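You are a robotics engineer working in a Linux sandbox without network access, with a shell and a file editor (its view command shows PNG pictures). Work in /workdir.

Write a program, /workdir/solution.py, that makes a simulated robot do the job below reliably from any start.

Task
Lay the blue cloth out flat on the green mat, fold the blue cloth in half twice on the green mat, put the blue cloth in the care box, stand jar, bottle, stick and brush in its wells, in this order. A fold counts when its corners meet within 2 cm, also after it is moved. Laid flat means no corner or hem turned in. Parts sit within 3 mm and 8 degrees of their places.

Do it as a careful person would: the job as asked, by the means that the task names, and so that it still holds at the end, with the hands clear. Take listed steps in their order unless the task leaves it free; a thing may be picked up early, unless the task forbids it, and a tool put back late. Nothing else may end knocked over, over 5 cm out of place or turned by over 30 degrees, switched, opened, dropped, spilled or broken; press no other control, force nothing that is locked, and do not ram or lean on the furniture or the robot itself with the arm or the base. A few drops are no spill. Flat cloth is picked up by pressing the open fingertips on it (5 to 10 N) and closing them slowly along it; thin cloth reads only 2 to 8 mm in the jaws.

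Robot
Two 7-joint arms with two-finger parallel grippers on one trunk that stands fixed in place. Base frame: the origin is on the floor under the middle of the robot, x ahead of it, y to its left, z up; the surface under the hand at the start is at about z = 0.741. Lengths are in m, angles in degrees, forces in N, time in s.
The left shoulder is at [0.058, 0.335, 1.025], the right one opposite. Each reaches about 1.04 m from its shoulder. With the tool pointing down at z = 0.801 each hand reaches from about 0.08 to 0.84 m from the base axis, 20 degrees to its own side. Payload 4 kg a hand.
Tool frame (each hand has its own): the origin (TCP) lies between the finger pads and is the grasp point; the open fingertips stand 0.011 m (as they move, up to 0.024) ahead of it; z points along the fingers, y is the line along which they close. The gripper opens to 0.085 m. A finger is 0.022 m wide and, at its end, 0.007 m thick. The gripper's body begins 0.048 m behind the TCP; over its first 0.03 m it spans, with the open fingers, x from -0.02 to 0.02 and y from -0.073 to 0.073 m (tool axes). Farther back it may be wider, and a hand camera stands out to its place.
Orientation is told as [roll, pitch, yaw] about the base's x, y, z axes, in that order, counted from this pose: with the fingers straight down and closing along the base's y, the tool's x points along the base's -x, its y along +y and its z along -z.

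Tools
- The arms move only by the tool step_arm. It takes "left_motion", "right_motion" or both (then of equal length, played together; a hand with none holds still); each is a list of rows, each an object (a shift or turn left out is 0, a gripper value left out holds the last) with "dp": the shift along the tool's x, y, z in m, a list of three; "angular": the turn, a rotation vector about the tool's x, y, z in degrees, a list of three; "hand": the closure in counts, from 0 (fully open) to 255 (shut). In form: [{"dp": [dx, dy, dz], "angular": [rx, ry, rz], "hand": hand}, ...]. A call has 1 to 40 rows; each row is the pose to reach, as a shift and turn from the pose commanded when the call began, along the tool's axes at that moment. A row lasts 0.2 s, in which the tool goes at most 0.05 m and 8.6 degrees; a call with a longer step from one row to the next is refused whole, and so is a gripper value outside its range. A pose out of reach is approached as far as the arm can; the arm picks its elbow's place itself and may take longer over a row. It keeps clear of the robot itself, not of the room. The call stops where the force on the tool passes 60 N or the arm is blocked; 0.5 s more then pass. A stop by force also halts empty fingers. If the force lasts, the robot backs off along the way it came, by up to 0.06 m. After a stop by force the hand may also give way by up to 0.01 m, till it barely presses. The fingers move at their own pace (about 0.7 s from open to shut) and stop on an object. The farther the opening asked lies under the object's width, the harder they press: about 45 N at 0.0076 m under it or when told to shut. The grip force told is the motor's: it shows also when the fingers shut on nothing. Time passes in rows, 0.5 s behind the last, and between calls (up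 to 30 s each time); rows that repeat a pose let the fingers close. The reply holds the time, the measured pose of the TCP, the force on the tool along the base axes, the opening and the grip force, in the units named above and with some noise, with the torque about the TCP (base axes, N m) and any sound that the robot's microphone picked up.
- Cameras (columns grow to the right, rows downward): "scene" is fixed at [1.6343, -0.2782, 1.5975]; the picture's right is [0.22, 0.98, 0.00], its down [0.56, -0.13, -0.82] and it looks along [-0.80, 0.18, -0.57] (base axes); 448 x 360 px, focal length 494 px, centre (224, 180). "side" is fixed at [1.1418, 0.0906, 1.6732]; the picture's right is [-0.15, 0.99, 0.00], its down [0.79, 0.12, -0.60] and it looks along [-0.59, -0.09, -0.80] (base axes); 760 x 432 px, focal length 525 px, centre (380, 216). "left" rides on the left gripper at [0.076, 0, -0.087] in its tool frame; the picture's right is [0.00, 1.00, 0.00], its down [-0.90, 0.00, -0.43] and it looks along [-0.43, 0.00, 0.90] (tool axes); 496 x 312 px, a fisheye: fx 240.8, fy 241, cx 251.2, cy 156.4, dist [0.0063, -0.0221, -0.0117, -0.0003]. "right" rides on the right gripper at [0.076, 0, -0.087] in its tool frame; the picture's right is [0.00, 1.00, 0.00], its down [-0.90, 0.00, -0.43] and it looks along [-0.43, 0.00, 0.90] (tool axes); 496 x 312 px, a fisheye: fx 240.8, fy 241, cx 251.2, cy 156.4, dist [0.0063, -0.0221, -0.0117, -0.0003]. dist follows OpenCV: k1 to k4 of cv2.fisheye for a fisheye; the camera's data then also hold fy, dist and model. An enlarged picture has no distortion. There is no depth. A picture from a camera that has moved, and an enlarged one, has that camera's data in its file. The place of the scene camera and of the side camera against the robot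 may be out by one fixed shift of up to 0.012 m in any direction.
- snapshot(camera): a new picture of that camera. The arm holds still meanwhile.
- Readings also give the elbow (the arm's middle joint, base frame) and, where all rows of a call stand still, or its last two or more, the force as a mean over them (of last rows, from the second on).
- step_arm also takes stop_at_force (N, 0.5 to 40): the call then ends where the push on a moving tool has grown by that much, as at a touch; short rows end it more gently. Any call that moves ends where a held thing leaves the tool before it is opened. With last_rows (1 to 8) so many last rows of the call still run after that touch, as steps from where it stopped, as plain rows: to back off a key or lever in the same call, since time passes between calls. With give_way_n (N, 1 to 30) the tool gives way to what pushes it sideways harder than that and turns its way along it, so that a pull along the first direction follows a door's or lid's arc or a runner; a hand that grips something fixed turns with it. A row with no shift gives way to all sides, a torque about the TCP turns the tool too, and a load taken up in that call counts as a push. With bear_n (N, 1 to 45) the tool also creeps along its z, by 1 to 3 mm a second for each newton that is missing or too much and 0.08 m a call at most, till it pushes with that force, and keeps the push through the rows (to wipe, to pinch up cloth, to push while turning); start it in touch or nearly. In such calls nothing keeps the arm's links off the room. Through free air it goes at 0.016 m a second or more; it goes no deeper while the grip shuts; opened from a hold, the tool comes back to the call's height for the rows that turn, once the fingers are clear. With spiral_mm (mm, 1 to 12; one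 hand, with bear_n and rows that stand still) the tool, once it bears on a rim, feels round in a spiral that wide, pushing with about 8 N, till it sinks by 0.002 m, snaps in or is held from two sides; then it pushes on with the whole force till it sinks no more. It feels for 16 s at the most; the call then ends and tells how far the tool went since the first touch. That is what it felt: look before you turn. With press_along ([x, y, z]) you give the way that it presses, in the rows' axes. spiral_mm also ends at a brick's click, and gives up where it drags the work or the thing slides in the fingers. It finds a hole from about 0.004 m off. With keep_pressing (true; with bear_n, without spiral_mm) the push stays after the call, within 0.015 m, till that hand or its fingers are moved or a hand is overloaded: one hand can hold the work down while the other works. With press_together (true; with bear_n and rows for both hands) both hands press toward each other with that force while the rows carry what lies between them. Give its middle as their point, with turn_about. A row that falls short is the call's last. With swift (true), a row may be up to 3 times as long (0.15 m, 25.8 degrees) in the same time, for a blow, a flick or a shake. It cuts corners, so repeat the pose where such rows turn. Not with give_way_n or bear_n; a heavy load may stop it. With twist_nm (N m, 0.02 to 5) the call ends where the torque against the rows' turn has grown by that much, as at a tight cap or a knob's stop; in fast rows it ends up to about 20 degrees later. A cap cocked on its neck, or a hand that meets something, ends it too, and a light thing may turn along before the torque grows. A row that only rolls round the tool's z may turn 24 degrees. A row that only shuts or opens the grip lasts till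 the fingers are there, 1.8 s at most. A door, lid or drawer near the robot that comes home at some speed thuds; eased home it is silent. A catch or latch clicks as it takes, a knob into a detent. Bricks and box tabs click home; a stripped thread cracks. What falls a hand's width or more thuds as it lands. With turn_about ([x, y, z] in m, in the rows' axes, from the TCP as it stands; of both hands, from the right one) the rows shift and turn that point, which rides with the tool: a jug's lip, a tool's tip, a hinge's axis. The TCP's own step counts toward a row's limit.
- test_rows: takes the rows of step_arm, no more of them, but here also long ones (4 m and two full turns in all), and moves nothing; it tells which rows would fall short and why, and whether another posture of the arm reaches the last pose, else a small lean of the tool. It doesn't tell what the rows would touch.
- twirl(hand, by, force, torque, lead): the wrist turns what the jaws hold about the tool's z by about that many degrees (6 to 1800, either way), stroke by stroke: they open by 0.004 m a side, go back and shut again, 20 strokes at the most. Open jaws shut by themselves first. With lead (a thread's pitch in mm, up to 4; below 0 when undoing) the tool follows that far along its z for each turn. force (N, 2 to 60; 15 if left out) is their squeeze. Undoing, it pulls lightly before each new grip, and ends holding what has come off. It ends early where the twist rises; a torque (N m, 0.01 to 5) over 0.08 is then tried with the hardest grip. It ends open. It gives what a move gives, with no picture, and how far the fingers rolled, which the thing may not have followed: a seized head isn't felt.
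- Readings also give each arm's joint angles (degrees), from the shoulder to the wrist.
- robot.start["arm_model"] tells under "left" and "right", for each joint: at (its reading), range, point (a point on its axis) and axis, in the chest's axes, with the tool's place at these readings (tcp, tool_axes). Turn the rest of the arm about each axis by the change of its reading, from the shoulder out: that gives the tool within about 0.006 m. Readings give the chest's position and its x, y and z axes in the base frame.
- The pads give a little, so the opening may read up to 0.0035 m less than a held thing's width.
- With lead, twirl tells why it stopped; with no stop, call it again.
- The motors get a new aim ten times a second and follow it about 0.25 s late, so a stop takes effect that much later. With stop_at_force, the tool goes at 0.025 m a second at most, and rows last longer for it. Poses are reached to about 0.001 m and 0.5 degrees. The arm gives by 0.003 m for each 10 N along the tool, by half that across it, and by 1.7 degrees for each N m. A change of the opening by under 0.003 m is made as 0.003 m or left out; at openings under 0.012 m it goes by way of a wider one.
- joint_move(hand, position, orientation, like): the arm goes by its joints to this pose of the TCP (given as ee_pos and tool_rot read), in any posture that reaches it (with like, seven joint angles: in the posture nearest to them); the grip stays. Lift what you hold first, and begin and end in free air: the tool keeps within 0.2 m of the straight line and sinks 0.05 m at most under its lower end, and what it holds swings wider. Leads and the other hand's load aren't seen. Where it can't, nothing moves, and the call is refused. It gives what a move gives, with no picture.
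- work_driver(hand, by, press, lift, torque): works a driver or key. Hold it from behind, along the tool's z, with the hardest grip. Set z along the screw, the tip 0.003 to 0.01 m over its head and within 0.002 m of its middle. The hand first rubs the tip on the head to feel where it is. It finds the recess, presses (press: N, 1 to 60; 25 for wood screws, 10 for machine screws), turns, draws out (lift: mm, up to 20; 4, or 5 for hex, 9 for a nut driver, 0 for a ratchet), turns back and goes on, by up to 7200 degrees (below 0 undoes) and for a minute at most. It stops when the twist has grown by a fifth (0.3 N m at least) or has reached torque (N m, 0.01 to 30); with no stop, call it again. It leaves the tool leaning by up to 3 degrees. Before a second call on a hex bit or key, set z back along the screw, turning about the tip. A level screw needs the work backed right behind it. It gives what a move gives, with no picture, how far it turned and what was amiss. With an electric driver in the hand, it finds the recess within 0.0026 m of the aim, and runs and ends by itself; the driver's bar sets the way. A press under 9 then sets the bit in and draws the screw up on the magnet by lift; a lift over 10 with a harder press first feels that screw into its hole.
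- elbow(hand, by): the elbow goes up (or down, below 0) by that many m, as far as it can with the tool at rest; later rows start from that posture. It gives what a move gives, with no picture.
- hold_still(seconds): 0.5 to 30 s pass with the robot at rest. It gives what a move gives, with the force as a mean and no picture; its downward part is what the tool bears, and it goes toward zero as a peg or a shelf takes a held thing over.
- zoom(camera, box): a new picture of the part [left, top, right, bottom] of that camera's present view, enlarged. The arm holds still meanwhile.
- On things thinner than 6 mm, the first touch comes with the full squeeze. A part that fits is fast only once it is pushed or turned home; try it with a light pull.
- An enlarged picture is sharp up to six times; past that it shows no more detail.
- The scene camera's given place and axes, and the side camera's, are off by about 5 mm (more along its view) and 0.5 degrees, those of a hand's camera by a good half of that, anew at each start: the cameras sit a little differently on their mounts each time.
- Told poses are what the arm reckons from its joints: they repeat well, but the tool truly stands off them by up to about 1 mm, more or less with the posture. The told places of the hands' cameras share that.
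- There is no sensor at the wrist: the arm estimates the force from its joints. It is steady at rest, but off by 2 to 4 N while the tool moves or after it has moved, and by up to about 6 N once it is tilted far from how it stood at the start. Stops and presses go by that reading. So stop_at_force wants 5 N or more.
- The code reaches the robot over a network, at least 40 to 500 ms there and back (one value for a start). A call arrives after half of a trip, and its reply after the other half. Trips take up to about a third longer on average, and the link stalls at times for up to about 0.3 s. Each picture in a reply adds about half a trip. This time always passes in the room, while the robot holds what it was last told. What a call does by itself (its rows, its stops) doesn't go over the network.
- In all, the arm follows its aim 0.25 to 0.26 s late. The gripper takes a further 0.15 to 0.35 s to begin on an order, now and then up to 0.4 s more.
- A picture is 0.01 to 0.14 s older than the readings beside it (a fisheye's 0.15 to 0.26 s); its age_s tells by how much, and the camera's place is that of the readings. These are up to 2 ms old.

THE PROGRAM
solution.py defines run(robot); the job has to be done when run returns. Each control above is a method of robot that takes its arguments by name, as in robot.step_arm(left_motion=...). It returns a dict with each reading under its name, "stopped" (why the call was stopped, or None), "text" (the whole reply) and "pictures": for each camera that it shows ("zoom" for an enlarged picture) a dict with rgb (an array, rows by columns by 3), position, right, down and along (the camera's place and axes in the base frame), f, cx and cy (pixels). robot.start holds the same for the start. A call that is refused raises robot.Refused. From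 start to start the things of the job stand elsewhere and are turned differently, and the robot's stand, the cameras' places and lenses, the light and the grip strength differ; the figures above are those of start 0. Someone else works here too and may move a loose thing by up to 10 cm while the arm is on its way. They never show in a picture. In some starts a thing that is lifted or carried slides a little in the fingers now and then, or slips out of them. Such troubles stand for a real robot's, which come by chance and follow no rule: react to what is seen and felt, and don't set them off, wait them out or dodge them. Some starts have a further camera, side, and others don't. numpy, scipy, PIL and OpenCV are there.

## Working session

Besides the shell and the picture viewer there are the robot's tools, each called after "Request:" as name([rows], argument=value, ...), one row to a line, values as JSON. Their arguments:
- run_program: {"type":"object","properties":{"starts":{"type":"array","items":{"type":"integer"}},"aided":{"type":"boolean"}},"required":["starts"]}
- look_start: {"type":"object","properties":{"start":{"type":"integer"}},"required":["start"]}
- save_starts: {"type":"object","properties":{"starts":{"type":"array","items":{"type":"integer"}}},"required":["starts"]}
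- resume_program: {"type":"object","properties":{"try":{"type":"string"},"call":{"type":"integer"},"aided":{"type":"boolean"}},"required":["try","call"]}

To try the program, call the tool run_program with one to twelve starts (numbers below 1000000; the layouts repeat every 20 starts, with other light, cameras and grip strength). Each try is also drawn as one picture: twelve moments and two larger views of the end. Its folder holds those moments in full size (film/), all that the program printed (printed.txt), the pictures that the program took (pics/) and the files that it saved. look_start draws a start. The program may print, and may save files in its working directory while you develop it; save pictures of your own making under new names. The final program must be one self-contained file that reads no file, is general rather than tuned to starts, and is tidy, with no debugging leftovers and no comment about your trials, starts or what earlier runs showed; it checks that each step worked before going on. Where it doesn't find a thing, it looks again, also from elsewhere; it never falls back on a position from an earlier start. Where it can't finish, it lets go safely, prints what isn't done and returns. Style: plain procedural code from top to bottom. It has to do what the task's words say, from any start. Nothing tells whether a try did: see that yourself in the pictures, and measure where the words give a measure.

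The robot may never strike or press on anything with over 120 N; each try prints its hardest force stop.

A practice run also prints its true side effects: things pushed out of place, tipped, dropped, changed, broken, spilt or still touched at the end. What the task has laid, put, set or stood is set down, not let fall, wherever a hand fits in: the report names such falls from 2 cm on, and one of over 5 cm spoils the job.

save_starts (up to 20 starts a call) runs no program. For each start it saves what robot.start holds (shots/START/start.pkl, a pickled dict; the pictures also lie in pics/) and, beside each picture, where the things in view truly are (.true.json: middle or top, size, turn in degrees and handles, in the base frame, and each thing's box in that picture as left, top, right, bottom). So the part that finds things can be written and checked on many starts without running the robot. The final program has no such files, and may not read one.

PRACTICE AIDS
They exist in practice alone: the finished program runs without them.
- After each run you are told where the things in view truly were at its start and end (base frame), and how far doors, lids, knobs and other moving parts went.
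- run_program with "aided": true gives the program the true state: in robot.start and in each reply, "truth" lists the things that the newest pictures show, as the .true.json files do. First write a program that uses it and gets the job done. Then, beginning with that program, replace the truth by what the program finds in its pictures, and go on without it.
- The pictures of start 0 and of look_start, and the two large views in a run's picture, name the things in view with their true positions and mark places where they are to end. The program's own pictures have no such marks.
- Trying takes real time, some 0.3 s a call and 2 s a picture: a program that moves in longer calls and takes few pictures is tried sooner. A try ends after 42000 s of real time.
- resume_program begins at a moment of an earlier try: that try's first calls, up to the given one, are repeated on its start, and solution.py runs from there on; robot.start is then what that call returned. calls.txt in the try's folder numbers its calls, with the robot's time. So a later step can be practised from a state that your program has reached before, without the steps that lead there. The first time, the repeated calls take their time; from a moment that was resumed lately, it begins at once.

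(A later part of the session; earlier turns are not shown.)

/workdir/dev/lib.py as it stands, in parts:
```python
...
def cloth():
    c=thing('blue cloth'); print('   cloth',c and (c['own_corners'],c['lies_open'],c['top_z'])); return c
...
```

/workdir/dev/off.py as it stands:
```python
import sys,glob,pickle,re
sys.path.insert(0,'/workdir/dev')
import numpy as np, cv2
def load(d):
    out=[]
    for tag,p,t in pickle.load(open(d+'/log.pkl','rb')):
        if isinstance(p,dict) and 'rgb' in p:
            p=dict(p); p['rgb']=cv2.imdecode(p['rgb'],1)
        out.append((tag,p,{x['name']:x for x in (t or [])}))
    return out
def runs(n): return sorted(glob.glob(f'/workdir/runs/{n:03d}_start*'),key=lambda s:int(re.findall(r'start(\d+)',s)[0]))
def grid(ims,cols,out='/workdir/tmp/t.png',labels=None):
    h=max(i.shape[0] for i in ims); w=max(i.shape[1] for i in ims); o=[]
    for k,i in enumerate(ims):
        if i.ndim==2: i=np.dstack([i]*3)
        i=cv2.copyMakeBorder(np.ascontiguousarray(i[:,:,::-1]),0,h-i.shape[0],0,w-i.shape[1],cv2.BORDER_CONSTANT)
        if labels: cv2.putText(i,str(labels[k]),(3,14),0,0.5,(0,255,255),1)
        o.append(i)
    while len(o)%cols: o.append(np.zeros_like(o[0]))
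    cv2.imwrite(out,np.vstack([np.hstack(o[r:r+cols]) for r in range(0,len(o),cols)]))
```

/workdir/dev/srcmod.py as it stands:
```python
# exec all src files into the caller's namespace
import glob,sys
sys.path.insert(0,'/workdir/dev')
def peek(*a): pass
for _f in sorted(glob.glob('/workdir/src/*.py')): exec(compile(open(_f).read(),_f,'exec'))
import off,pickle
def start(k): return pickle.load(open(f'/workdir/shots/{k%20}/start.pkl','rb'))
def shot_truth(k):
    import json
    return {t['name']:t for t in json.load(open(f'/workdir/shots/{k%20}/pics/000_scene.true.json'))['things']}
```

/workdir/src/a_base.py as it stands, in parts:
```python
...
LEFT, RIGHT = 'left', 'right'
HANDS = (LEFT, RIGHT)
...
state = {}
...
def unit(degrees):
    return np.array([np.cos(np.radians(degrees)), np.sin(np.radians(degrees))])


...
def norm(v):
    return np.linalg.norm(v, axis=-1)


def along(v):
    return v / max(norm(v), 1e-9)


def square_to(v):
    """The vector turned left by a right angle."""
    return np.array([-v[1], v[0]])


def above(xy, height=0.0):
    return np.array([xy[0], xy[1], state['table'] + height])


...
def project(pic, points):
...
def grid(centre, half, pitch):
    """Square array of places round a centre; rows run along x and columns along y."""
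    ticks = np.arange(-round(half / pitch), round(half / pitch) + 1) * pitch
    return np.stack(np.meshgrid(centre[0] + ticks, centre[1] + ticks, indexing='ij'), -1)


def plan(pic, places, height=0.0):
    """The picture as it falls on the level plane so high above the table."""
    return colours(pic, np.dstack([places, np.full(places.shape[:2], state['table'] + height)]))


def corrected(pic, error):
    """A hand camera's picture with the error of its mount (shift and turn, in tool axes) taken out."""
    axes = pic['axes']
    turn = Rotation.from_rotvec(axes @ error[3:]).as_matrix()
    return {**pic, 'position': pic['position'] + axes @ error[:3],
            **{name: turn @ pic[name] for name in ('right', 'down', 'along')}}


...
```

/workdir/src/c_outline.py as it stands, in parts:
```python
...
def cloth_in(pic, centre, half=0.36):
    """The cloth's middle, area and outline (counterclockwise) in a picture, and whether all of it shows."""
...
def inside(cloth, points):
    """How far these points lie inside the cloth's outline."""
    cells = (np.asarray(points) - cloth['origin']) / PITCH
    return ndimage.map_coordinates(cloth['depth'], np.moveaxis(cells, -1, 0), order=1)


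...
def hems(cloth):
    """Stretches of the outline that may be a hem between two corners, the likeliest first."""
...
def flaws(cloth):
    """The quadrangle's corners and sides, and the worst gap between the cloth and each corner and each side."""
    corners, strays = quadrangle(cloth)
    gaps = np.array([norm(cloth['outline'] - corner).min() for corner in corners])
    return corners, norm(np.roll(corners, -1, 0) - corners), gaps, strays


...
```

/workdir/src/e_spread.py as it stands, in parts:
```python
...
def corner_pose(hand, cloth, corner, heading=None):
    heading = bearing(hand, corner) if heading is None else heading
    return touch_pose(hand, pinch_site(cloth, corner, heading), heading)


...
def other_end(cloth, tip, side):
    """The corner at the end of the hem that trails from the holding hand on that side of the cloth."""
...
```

View /workdir/tmp/t.png

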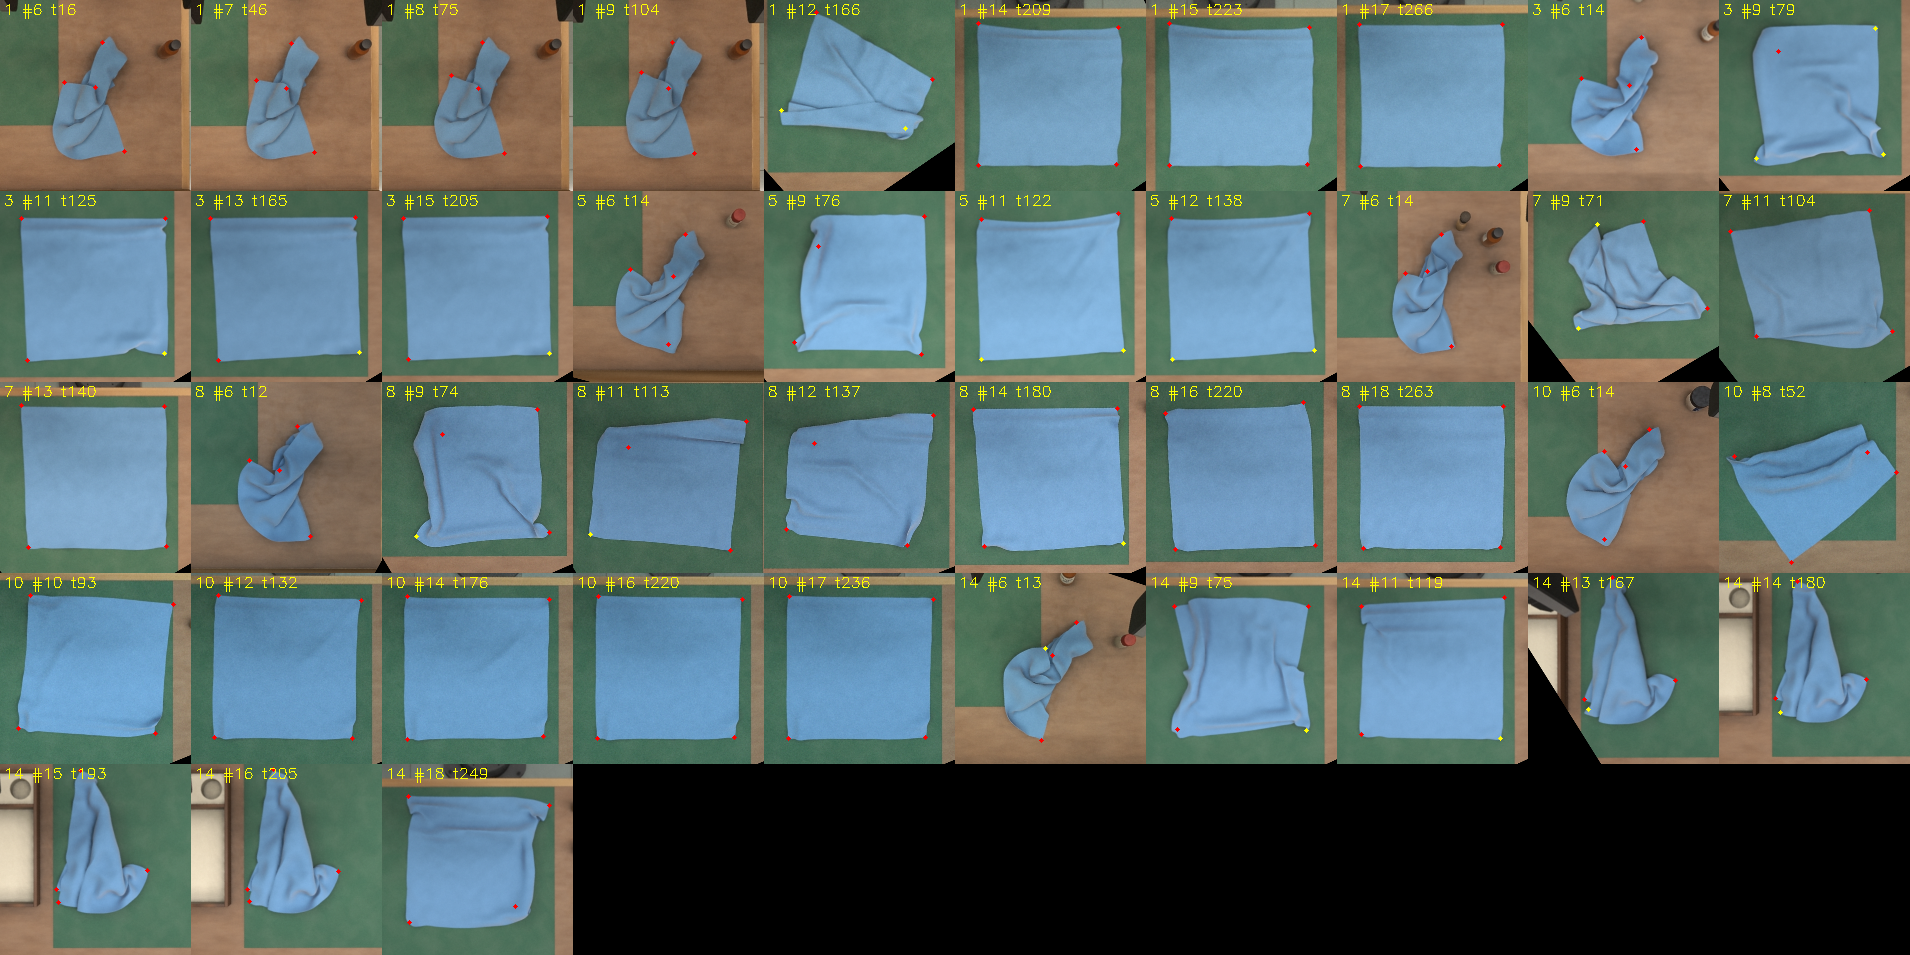

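```bash
cd /workdir && head -16 runs/019_start1/notes.txt | cut -c1-150; grep -h pinch runs/019_start*/notes.txt | grep -o "('[lr]', [0-9.]*" | awk '{print $2}' | sort | uniq -c | tr '\n' ' '; python3 - <<'E'
import sys; sys.path.insert(0,'/workdir/dev')
from srcmod import *
ims=[]
L=off.load('runs/019_start11'); t,p,T=L[7]; print(t,p['state']['table'],p['state']['cloth'])
state.update(p['state']); p=corrected(p,p['mount']); c=cloth_in(p,p['state']['cloth'])
goal=state['mat']+[.03,-.15]
e=other_end(c,goal,1); e2=other_end(c,goal,-1); print(e,e2,T['blue cloth']['own_corners'])
for x in (e,e2): print(corner_pose(LEFT,c,x))
ims.append(p['rgb'])
L=off.load('runs/019_start1'); t,p,T=L[6]; state.update(p['state']); p=corrected(p,p['mount']); c=cloth_in(p,p['state']['cloth'])
h=hems(c)[0][1]; print(h[0],h[-1],T['blue cloth']['own_corners'])
for x in (h[0],h[-1]):
    q=corner_pose(RIGHT,c,x); print(q)
    im=p['rgb']
    if q is not None:
      for s in(-1,1):
        for w in (0.02,0.027):
          P=[above(q[:2]+a*.011*unit(q[3])+s*w*square_to(unit(q[3]))) for a in(-1,1)]; uv=project(p,P).astype(int); cv2.line(im,tuple(map(int,uv[0])),tuple(map(int,uv[1])),(255,0,0),1)
ims.append(im)
off.grid(ims,2)
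E
```

```text
0.0 {'delta': 0.004, 'slide': 0.016}
15.8 cloth (0.26, [101, 245, 123, 154, 70, 202]) sides [157, 107, 190, 186] gaps [2, 24, 3, 55] strays [44, 82, 36, 133]
15.8 hem 1.6344 False -138.5395
37.1 pinch ('r', 0.0, 0.1)
46.1 cloth (0.26, [100, 245, 112, 153, 69, 203]) sides [157, 104, 192, 174] gaps [1, 24, 3, 50] strays [41, 86, 39, 135]
46.1 hem 1.7907 False -140.8874
66.3 pinch ('r', 0.0, 24.9)
75.3 cloth (0.27, [100, 249, 100, 155, 66, 207]) sides [159, 104, 151, 153] gaps [1, 26, 2, 25] strays [42, 87, 40, 105]
75.3 hem 1.9446 False -145.2581
95.2 pinch ('r', 0.0, 25.1)
104.2 cloth (0.28, [101, 250, 95, 155, 70, 215]) sides [153, 106, 178, 160] gaps [2, 26, 2, 39] strays [45, 79, 46, 77]
104.2 hem 1.937 False -146.9517
121.2 pinch ('r', 0.0015, 31.0)
143.3 pinch ('l', 0.0019, 6.5)
148.9 taut 0.2736 [-1.1, -3.9, -1.8] 0.0019 0.0015
166.5 cloth (0.56, [124, 322, 276, 296, 340, 229]) sides [150, 252, 257, 239] gaps [11, 1, 8, 4] strays [96, 2, 147, 13]
      4 0.0       1 0.0003       1 0.0004       1 0.0009       1 0.001       2 0.0013      11 0.0015       3 0.0016       1 0.0017       1 0.0018      27 0.0019      19 0.002      25 0.0021       1 0.0022       9 0.0023      16 0.0024       6 0.0025       2 0.0027       4 0.0029       1 0.0032       1 0.0044       1 0.0068       1 0.0099 draw_out/look_at_cloth 0.7388336432847065 [0.71895261 0.00378034]
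[ 0.53905224 -0.0227443 ] [ 0.7179298  -0.02405208] [[0.501, -0.047, 0.742], [0.611, -0.05, 0.742], [0.72, -0.02, 0.762], [0.599, -0.187, 0.789]]
[  0.53705224  -0.0547443    0.73683364 -36.6618751    0.
   0.        ]
[  0.70620458  -0.0582017    0.73857905 -28.56719722   7.90431201
  -4.30370208]
[0.72905925 0.27210395] [0.87208963 0.39847086] [[0.637, 0.357, 0.741], [0.737, 0.341, 0.741], [0.877, 0.406, 0.741], [0.726, 0.272, 0.741]]
[ 0.75405165  0.28500177  0.74671789 42.13548677 31.14553943 28.17721373]
None
```

View /workdir/tmp/t.png

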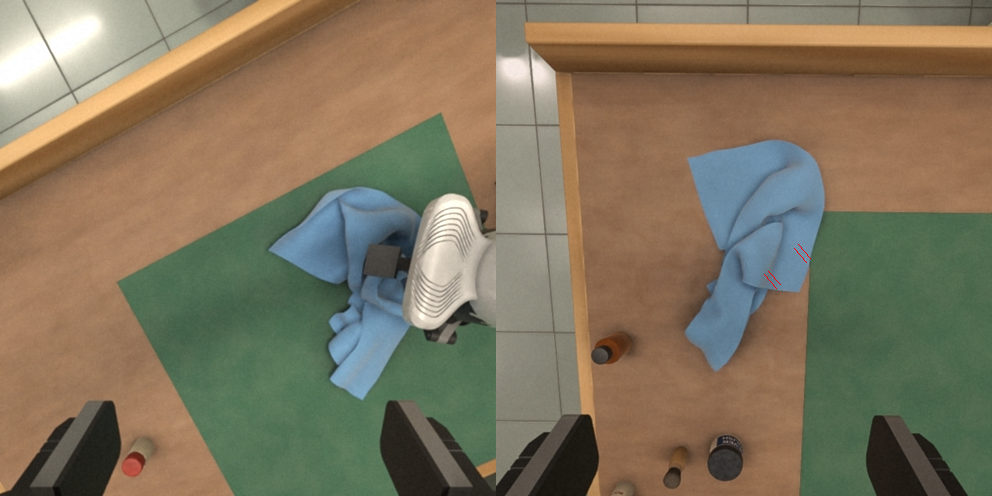

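```bash
cd /workdir && cat > tmp/fl.py <<'E'
import sys; sys.path.insert(0,'/workdir/dev')
from srcmod import *
def local_gaps(cloth,corners):
    out=[]; O=cloth['outline']
    for k,c in enumerate(corners):
        d=norm(O-c); lines=[]
        for nb in (corners[k-1],corners[(k+1)%4]):
            u=along(nb-c); s=(O-c)@u; t=(O-c)@square_to(u); m=(s>0.022)&(s<0.07)&(np.abs(t)<0.02)
            lines.append((square_to(u),np.median(t[m]) if m.any() else 0))
        p=c+np.linalg.solve([l[0] for l in lines],[l[1] for l in lines]); out.append(norm(O-p).min())
    return np.array(out)
rows=[]
for n in (18,19):
  for d in off.runs(n):
    for i,(tag,p,T) in enumerate(off.load(d)):
        if not('look_at_cloth' in tag and 'spread' in tag and p['cam'] in HANDS and p.get('model')!='fisheye' and 'blue cloth' in T): continue
        t=T['blue cloth']
        if t['lies_open']<0.9: continue
        state.update(p['state']); c=cloth_in(corrected(p,p['mount']),p['state']['cloth'])
        C,S,G,D=flaws(c); TC=np.array(t['own_corners']); ins=inside(c,TC[:,:2]); ts=norm(TC-np.roll(TC,1,0))
        mm=lambda v:int(round(v*1000))
        rows.append((t['lies_open'],f"{d[-10:]} t{p['time']:.0f} open {t['lies_open']} tside {mm(ts.min())} inset {mm(ins.max())} z {mm(TC[:,2].max()-.741)} | area {c['area']*1000:.1f} side {mm(S.min())}-{mm(S.max())} gap {mm(G.max())} lgap {mm(local_gaps(c,C).max())} stray {mm(D.max())}"))
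for r in sorted(rows): print(r[1])
E
python3 tmp/fl.py
```

```text
019_start0 t116 open 0.9 tside 273 inset 2 z 2 | area 91.5 side 276-322 gap 20 lgap 18 stray 122
019_start4 t187 open 0.91 tside 293 inset 1 z 6 | area 91.1 side 283-317 gap 19 lgap 19 stray 15
19_start11 t207 open 0.91 tside 270 inset 10 z 1 | area 90.7 side 283-315 gap 4 lgap 4 stray 8
019_start1 t209 open 0.93 tside 304 inset 1 z 3 | area 94.9 side 298-318 gap 9 lgap 8 stray 7
019_start1 t223 open 0.93 tside 304 inset 1 z 3 | area 95.3 side 298-319 gap 9 lgap 8 stray 7
019_start4 t147 open 0.93 tside 286 inset 2 z 6 | area 93.7 side 286-318 gap 13 lgap 13 stray 8
19_start10 t93 open 0.94 tside 288 inset 3 z 4 | area 95.0 side 303-313 gap 18 lgap 15 stray 18
019_start0 t152 open 0.95 tside 283 inset 1 z 2 | area 95.8 side 294-320 gap 13 lgap 9 stray 9
019_start5 t122 open 0.95 tside 304 inset 3 z 8 | area 95.6 side 295-316 gap 8 lgap 8 stray 9
19_start11 t249 open 0.95 tside 254 inset 27 z 5 | area 95.1 side 309-313 gap 45 lgap 35 stray 41
19_start13 t176 open 0.95 tside 285 inset 8 z 18 | area 96.6 side 291-321 gap 8 lgap 5 stray 9
19_start13 t191 open 0.95 tside 285 inset 6 z 16 | area 96.6 side 291-321 gap 8 lgap 5 stray 8
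19_start13 t205 open 0.95 tside 285 inset 6 z 16 | area 96.6 side 291-320 gap 8 lgap 5 stray 8
19_start13 t220 open 0.95 tside 285 inset 6 z 16 | area 96.6 side 291-320 gap 8 lgap 5 stray 8
19_start13 t232 open 0.95 tside 285 inset 6 z 16 | area 96.5 side 291-321 gap 8 lgap 6 stray 8
19_start14 t119 open 0.95 tside 283 inset 2 z 8 | area 95.6 side 294-317 gap 8 lgap 8 stray 9
019_start2 t188 open 0.96 tside 287 inset 4 z 1 | area 96.9 side 295-319 gap 10 lgap 9 stray 11
019_start2 t308 open 0.96 tside 300 inset 4 z 1 | area 99.0 side 306-322 gap 8 lgap 7 stray 5
019_start3 t125 open 0.96 tside 299 inset 3 z 11 | area 97.2 side 290-320 gap 4 lgap 4 stray 86
019_start5 t138 open 0.96 tside 304 inset 3 z 8 | area 96.5 side 299-316 gap 8 lgap 8 stray 7
019_start0 t266 open 0.97 tside 302 inset 1 z 1 | area 99.5 side 306-324 gap 9 lgap 9 stray 5
019_start8 t180 open 0.97 tside 298 inset 2 z 7 | area 98.0 side 302-319 gap 15 lgap 9 stray 15
019_start0 t306 open 0.98 tside 301 inset 1 z 1 | area 101.0 side 313-322 gap 10 lgap 8 stray 5
019_start1 t266 open 0.98 tside 307 inset 2 z 3 | area 99.1 side 308-323 gap 6 lgap 5 stray 5
019_start3 t165 open 0.98 tside 298 inset 3 z 11 | area 99.0 side 299-322 gap 5 lgap 5 stray 4
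019_start3 t205 open 0.98 tside 303 inset 3 z 11 | area 99.4 side 304-321 gap 3 lgap 4 stray 5
019_start7 t140 open 0.98 tside 303 inset 0 z 1 | area 98.4 side 306-320 gap 7 lgap 7 stray 4
019_start8 t220 open 0.98 tside 303 inset 3 z 2 | area 98.6 side 309-318 gap 11 lgap 11 stray 6
19_start11 t167 open 0.98 tside 305 inset 6 z 5 | area 98.9 side 308-317 gap 8 lgap 9 stray 5
019_start2 t228 open 0.99 tside 302 inset 4 z 2 | area 99.1 side 310-318 gap 10 lgap 8 stray 7
19_start10 t132 open 0.99 tside 303 inset 3 z 4 | area 99.1 side 309-317 gap 9 lgap 10 stray 4
19_start10 t176 open 0.99 tside 302 inset 3 z 4 | area 99.4 side 309-321 gap 9 lgap 9 stray 6
19_start11 t290 open 0.99 tside 287 inset 8 z 1 | area 98.7 side 305-321 gap 15 lgap 14 stray 9
019_start0 t230 open 1.0 tside 301 inset 2 z 1 | area 100.8 side 313-323 gap 10 lgap 9 stray 6
019_start2 t268 open 1.0 tside 304 inset 3 z 1 | area 99.9 side 311-321 gap 9 lgap 8 stray 5
019_start8 t263 open 1.0 tside 303 inset 3 z 1 | area 100.3 side 313-321 gap 7 lgap 7 stray 3
19_start10 t220 open 1.0 tside 303 inset 4 z 4 | area 100.4 side 311-321 gap 8 lgap 9 stray 5
19_start10 t236 open 1.0 tside 303 inset 4 z 4 | area 100.4 side 311-322 gap 8 lgap 9 stray 4
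```

```bash
cd /workdir && python3 - <<'E'
import sys; sys.path.insert(0,'/workdir/dev')
from off import *
ims=[];lab=[]
for d in runs(17)[:3]:
    L=load(d)
    print([(t,p.get('cam'),p['rgb'].shape,round(p['f'])) for t,p,T in L if isinstance(p,dict) and 'rgb' in p][6:])
    for i,(t,p,T) in list(enumerate(L))[-6:]:
        k=315/max(p['rgb'].shape[:2]); ims.append(cv2.resize(p['rgb'],None,fx=k,fy=k,interpolation=cv2.INTER_AREA)); lab.append(f'{d[-2:]} {i} {t[-12:]}')
grid(ims,6,labels=lab)
print(L[-1][2]); print({k:v for k,v in L[-6][2].items() if 'cloth' not in k})
E
cat dev/s1.py
```

```text
[]
[]
[('_run_code/run', 'left', (496, 496, 3), 433), ('_run_code/run', 'right', (496, 496, 3), 466), ('_run_code/run', 'left', (496, 496, 3), 433), ('_run_code/run', 'right', (496, 496, 3), 450), ('_run_code/run', 'left', (496, 496, 3), 433), ('_run_code/run', 'right', (496, 496, 3), 453)]
{'blue cloth': {'name': 'blue cloth', 'centre': [0.659, 0.123, 0.759], 'corners': [[0.791, 0.177, 0.741], [0.541, 0.178, 0.746], [0.623, 0.043, 0.742], [0.751, 0.036, 0.756]], 'top_z': 0.796, 'own_corners': [[0.548, 0.148, 0.741], [0.644, 0.109, 0.741], [0.791, 0.177, 0.741], [0.623, 0.043, 0.742]], 'lies_open': 0.29}, 'green mat': {'name': 'green mat', 'top': [0.51, -0.15, 0.741], 'size': [0.42, 0.42], 'yaw': -90.0}, 'care box': {'name': 'care box', 'top': [0.515, -0.495, 0.746], 'size': [0.2, 0.201], 'yaw': -90.0}, 'polish jar': {'name': 'polish jar', 'centre': [0.332, 0.242, 0.763], 'size': [0.044, 0.044, 0.046], 'yaw': 135.0, 'tilt': 0, 'foot_top_z': [0.74, 0.785]}, 'dip bottle': {'name': 'dip bottle', 'centre': [0.407, 0.249, 0.777], 'size': [0.03, 0.03, 0.074], 'yaw': -65.0, 'tilt': 0, 'foot_top_z': [0.74, 0.814]}, 'rouge stick': {'name': 'rouge stick', 'centre': [0.376, 0.109, 0.769],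 'size': [0.025, 0.025, 0.058], 'yaw': 44.0, 'tilt': 0, 'foot_top_z': [0.74, 0.798]}, 'dusting brush': {'name': 'dusting brush', 'centre': [0.351, 0.154, 0.777], 'size': [0.02, 0.02, 0.074], 'yaw': -10.0, 'tilt': 0, 'foot_top_z': [0.74, 0.814]}, 'walnut care box': {'name': 'walnut care box', 'centre': [0.48, -0.495, 0.755], 'size': [0.214, 0.286, 0.03], 'yaw': -90.0, 'tilt': 0, 'foot_top_z': [0.74, 0.77]}}
{'green mat': {'name': 'green mat', 'top': [0.51, -0.15, 0.741], 'size': [0.42, 0.42], 'yaw': -90.0}, 'care box': {'name': 'care box', 'top': [0.515, -0.495, 0.746], 'size': [0.2, 0.201], 'yaw': -90.0}, 'polish jar': {'name': 'polish jar', 'centre': [0.332, 0.242, 0.763], 'size': [0.044, 0.044, 0.046], 'yaw': 135.0, 'tilt': 0, 'foot_top_z': [0.74, 0.785]}, 'dip bottle': {'name': 'dip bottle', 'centre': [0.407, 0.249, 0.777], 'size': [0.03, 0.03, 0.074], 'yaw': -65.0, 'tilt': 0, 'foot_top_z': [0.74, 0.814]}, 'rouge stick': {'name': 'rouge stick', 'centre': [0.376, 0.109, 0.769], 'size': [0.025, 0.025, 0.058], 'yaw': 44.0, 'tilt': 0, 'foot_top_z': [0.74, 0.798]}, 'dusting brush': {'name': 'dusting brush', 'centre': [0.351, 0.154, 0.777], 'size': [0.02, 0.02, 0.074], 'yaw': -10.0, 'tilt': 0, 'foot_top_z': [0.74, 0.814]}, 'walnut care box': {'name': 'walnut care box', 'centre': [0.48, -0.495, 0.755], 'size': [0.214, 0.286, 0.03], 'yaw': -90.0, 'tilt': 0, 'foot_top_z': [0.74, 0.77]}}
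def run(robot):
    begin(Logged(robot)); survey_mat(); m=state['mat']
    peek('say',m-np.array(truth('green mat')['top'][:2]),state['table'],state['mount'][LEFT],state['mount'][RIGHT])
    A=above(m+[-0.04,0.34]); B=above(m+[-0.03,-0.345]); Wl=above(m+[-0.135,-0.345],0.027)
    travel({LEFT:look_pose(LEFT,A,0.42,60),RIGHT:look_pose(RIGHT,B,0.38,0)},settle=1)
    close_up(LEFT,A,0.2); close_up(RIGHT,B,0.17)
    travel({LEFT:look_pose(LEFT,A,0.42,60,unit(90)*22),RIGHT:look_pose(RIGHT,Wl,0.24,0)},settle=1,height=0.1)
    close_up(LEFT,A,0.2); close_up(RIGHT,Wl,0.11)
    travel({LEFT:look_pose(LEFT,A,0.42,0,unit(0)*22),RIGHT:look_pose(RIGHT,Wl,0.24,-90)},settle=1,height=0.1)
    close_up(LEFT,A,0.2); close_up(RIGHT,Wl,0.11)
```

View /workdir/tmp/t.png

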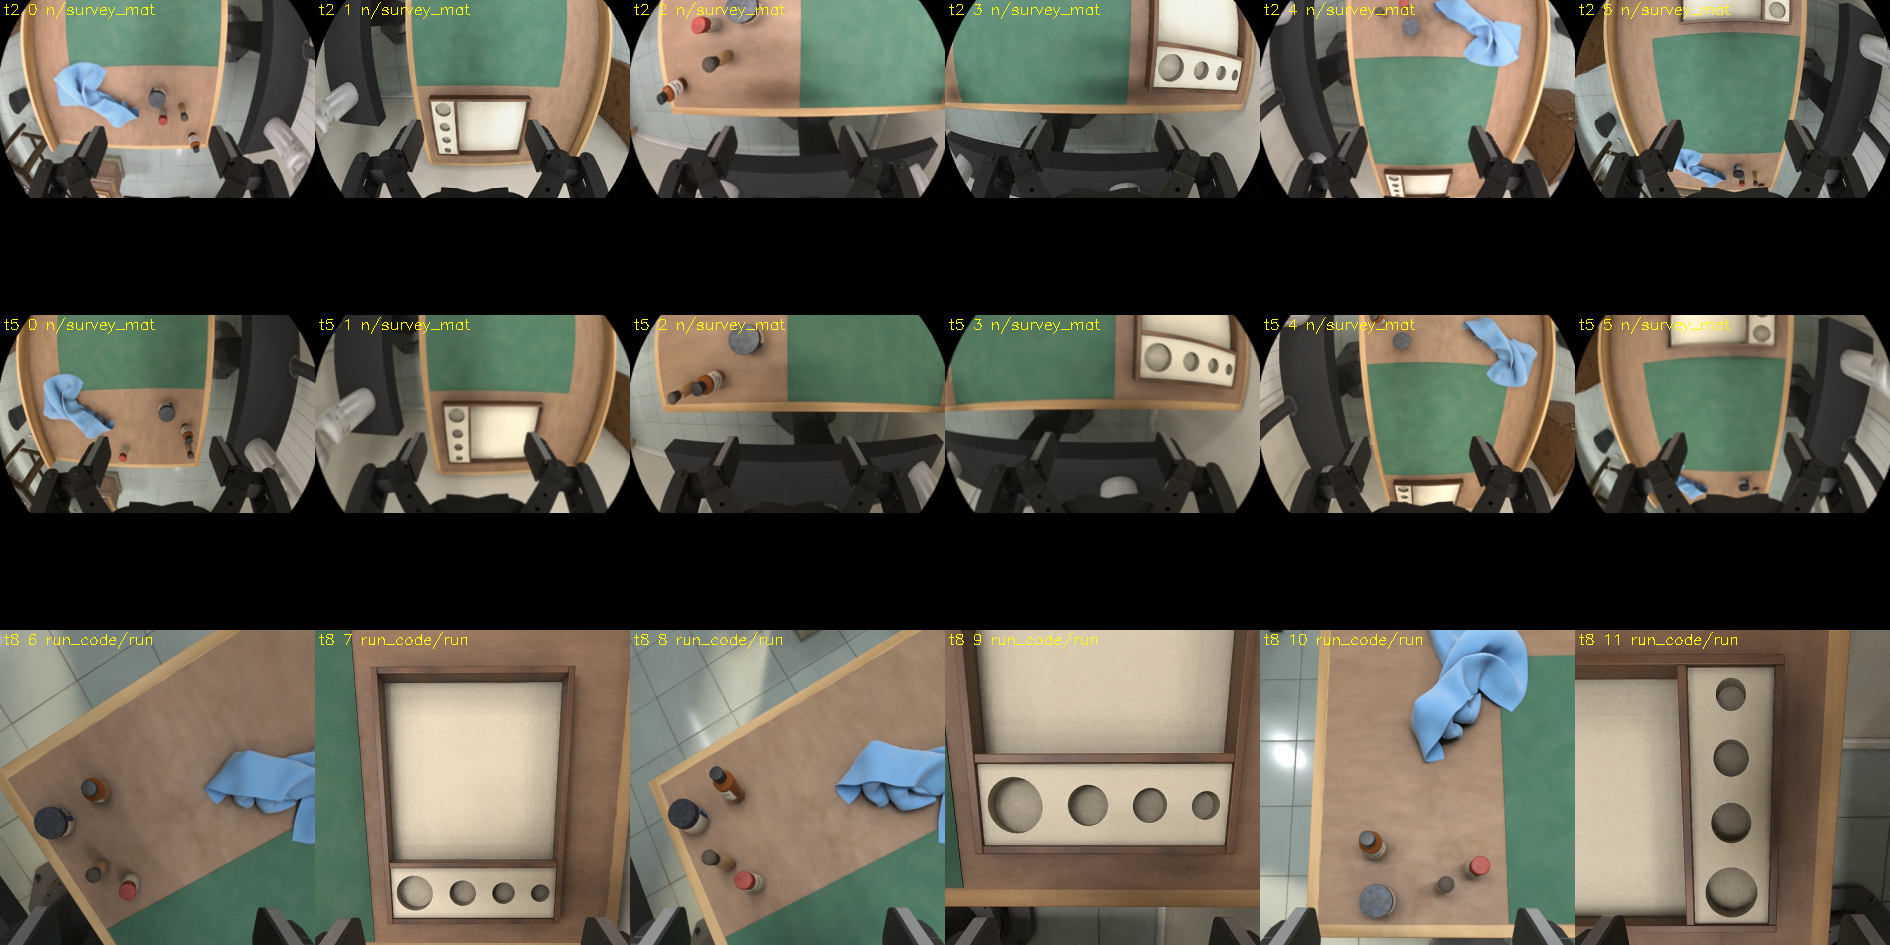

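```bash
cd /workdir && cat dev/srcmod.py && python3 - <<'E'
import sys; sys.path.insert(0,'/workdir/dev')
from srcmod import *
import collections
S=collections.defaultdict(set); D=[]
for k in range(20):
    T=shot_truth(k)
    for n,t in T.items():
        if 'size' in t: S[n].add(tuple(t['size'])+((t['yaw'],) if 'box' in n or 'mat' in n else ()))
    P=[np.array(T[n]['centre'][:2]) for n in ('polish jar','dip bottle','rouge stick','dusting brush') if n in T]
    D.append(round(min(norm(a-b) for i,a in enumerate(P) for b in P[:i])*1000))
print(dict(S),D)
ims=[]
for s in (8,14,19):
  L=off.load(f'runs/017_start{s}')
  for i in (7,9,11):
    t,p,T=L[i]; state.update(p['state']); p=corrected(p,p['mount']); m=np.array(T['green mat']['top'][:2])
    im=plan(p,grid(m+[-0.135,-0.345],0.115,0.0004),0.027).astype(np.uint8)[160:415].copy(); ims.append(im)
off.grid(ims,3)
E
```

```text
# exec all src files into the caller's namespace
import glob,sys
sys.path.insert(0,'/workdir/dev')
def peek(*a): pass
for _f in sorted(glob.glob('/workdir/src/*.py')): exec(compile(open(_f).read(),_f,'exec'))
import off,pickle
def start(k): return pickle.load(open(f'/workdir/shots/{k%20}/start.pkl','rb'))
def shot_truth(k):
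    import json
    return {t['name']:t for t in json.load(open(f'/workdir/shots/{k%20}/pics/000_scene.true.json'))['things']}
{'green mat': {(0.42, 0.42, -90.0)}, 'care box': {(0.2, 0.201, -90.0)}, 'polish jar': {(0.044, 0.044, 0.046)}, 'dip bottle': {(0.03, 0.03, 0.074)}, 'rouge stick': {(0.025, 0.025, 0.058)}, 'dusting brush': {(0.02, 0.02, 0.074)}, 'walnut care box': {(0.214, 0.286, 0.03, -90.0)}} [58, 61, 57, 68, 85, 57, 63, 65, 51, 89, 81, 60, 69, 90, 85, 96, 69, 98, 88, 75]
```

View /workdir/tmp/t.png

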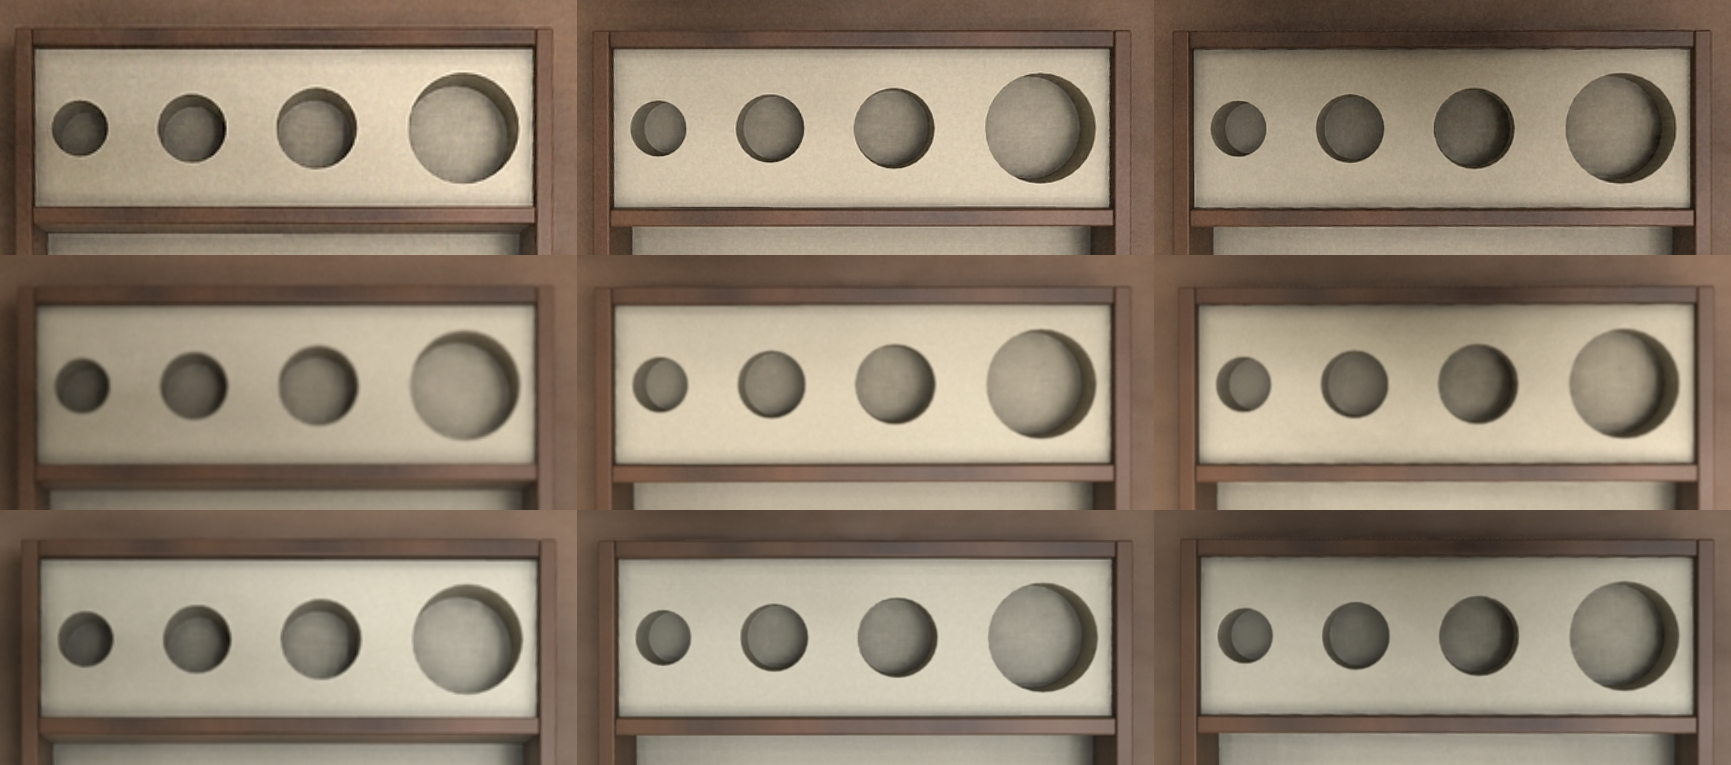

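```bash
cd /workdir
python3 - <<'E'
import sys; sys.path.insert(0,'/workdir/dev')
from srcmod import *
N=('polish jar','dip bottle','rouge stick','dusting brush')
ims=[]
for s in (8,10,11,14,18,19):
  L=off.load(f'runs/017_start{s}')
  if len(L)<12: continue
  for i in (6,8,10):
    t,p,T=L[i]; state.update(p['state']); p=corrected(p,p['mount'])
    for n in N:
        if n not in T: ims.append(np.zeros((150,150,3),np.uint8)); continue
        ims.append(plan(p,grid(T[n]['centre'],0.04,0.08/149),T[n]['foot_top_z'][1]-state['table']).astype(np.uint8)[:150,:150])
off.grid(ims,12)
print([(t,p.get('cam'),p['rgb'].shape) for t,p,T in off.load(off.runs(5)[0])])
E
```

```text
[('heap0', None, (496, 496, 3)), ('mat', None, (312, 496, 3)), ('heap1', None, (496, 496, 3)), ('wells0', None, (496, 496, 3)), ('heap2', None, (496, 496, 3)), ('wells1', None, (496, 496, 3)), ('items0', None, (496, 496, 3)), ('wells2', None, (496, 496, 3)), ('items1', None, (496, 496, 3)), ('wells3', None, (496, 496, 3)), ('items2', None, (496, 496, 3))]
```

View /workdir/tmp/t.png

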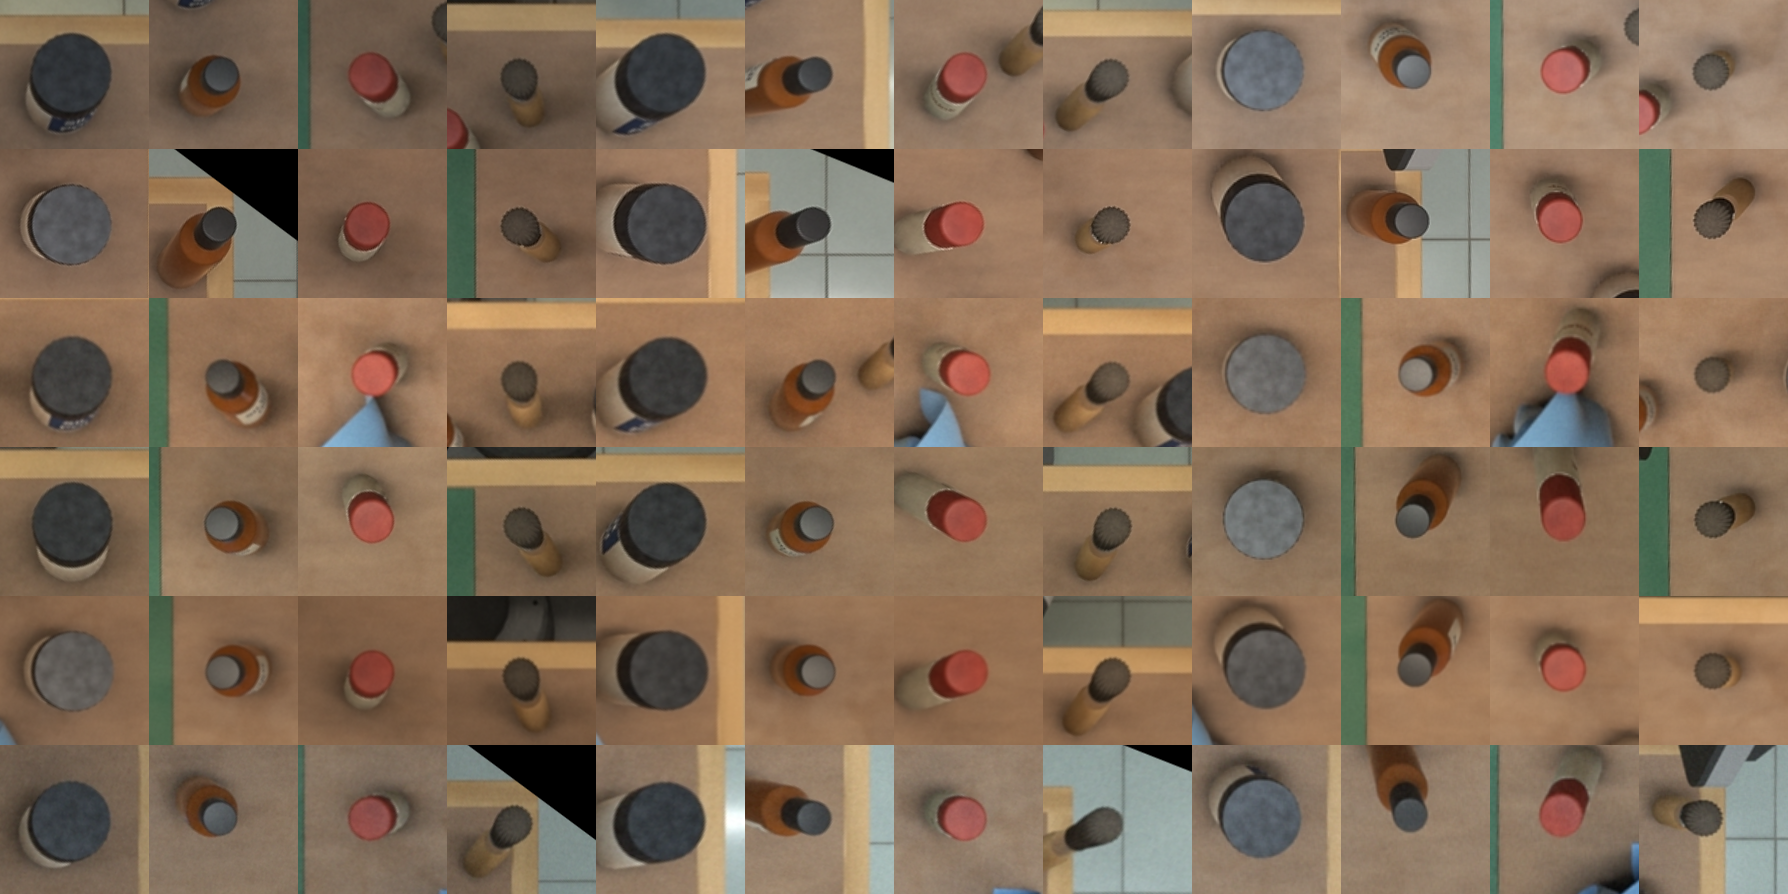

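```bash
cd /workdir && cat > tmp/st.py <<'E'
import sys; sys.path.insert(0,'/workdir/dev')
from srcmod import *
N={'polish jar':.0215,'dip bottle':.009,'rouge stick':.012,'dusting brush':.009}
def feat(rgb):
    r,g,b=np.moveaxis(np.log(rgb+8),-1,0); return np.stack([r-g,g-b,g],-1)
R={}
def ring(p,c,rad,h): 
    a=unit(np.arange(0,360,10)).T; return feat(plan(p,(np.array(c[:2])+a*rad)[None],h))[0]
for n in (5,17):
 for d in off.runs(n):
  for t,p,T in off.load(d):
    if p.get('model')=='fisheye' or not p['rgb'].shape[0]==496: continue
    state['table']=0.740
    if 'mount' in p: p=corrected(p,p['mount'])
    if t.startswith('items') or (n==17 and p['cam']=='left'):
        for k,r in N.items():
            if k not in T: continue
            c=T[k]['centre']; h=T[k]['foot_top_z'][1]-.74
            uv=project(p,[*c[:2],h+.74])
            if uv.min()<20 or uv.max()>470: continue
            R.setdefault(k,[]).append(np.median(ring(p,c,r*.4,h),0)); R.setdefault('wood',[]).append(np.median(ring(p,c,.035,0),0))
            if k in('dip bottle','dusting brush'):
                f=ring(p,c,.012,.048); R.setdefault(k+' sh',[]).append(np.percentile(f,70,axis=0))
    elif t.startswith('wells') or n==17:
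        m=np.array(T['green mat']['top'][:2]) if 'green mat' in T else None
        if m is None: continue
        for y,r in ((.070,.022),(-.083,.011)):
            c=m+[-.135,-.345+y]; R.setdefault(f'in{r}',[]).append(np.median(ring(p,c,r-.003,.027),0)); R.setdefault(f'out{r}',[]).append(np.median(ring(p,c,r+.003,.027),0)); R.setdefault(f'd{r}',[]).append(R[f'out{r}'][-1]-R[f'in{r}'][-1])
for k,v in R.items(): print(k,len(v),*[np.round(np.percentile(np.array(v)[:,j],[0,5,50,95,100]),2) for j in range(3)])
E
python3 tmp/st.py
```

```text
in0.022 66 [-0.01 -0.01  0.07  0.12  0.13] [0.1  0.11 0.15 0.22 0.25] [4.32 4.46 4.82 5.13 5.25]
out0.022 66 [-0.03 -0.02  0.06  0.11  0.12] [0.07 0.09 0.13 0.18 0.21] [5.11 5.14 5.35 5.48 5.54]
d0.022 66 [-0.05 -0.03 -0.01 -0.    0.  ] [-0.06 -0.06 -0.01 -0.    0.  ] [0.19 0.23 0.53 0.88 0.93]
in0.011 66 [-0.01 -0.    0.07  0.12  0.15] [0.1  0.12 0.16 0.21 0.24] [4.03 4.09 4.54 4.85 4.97]
out0.011 66 [-0.02 -0.01  0.07  0.11  0.13] [0.1  0.11 0.15 0.21 0.24] [4.49 4.73 5.09 5.34 5.48]
d0.011 66 [-0.02 -0.02 -0.    0.    0.01] [-0.03 -0.02 -0.    0.01  0.01] [-0.21  0.31  0.57  0.85  0.92]
polish jar 54 [-0.08 -0.07 -0.01  0.04  0.05] [-0.07 -0.07 -0.03  0.04  0.05] [4.06 4.16 4.54 4.9  5.08]
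wood 215 [0.14 0.16 0.2  0.26 0.29] [0.14 0.15 0.2  0.27 0.29] [4.54 4.62 4.83 5.01 5.12]
dip bottle 54 [-0.05 -0.03  0.02  0.07  0.09] [-0.03 -0.02  0.02  0.09  0.11] [4.06 4.14 4.54 4.89 4.97]
dip bottle sh 54 [0.4  0.42 0.53 0.6  0.64] [0.37 0.41 0.61 0.77 0.83] [4.06 4.17 4.33 4.66 4.81]
rouge stick 54 [0.53 0.54 0.64 0.75 0.81] [0.04 0.05 0.11 0.17 0.19] [4.09 4.23 4.51 4.7  4.86]
dusting brush 53 [0.02 0.07 0.12 0.17 0.2 ] [0.07 0.1  0.14 0.2  0.21] [4.17 4.26 4.44 4.6  4.62]
dusting brush sh 53 [0.15 0.18 0.23 0.28 0.3 ] [0.13 0.2  0.25 0.36 0.4 ] [4.4  4.55 4.7  4.93 5.07]
```

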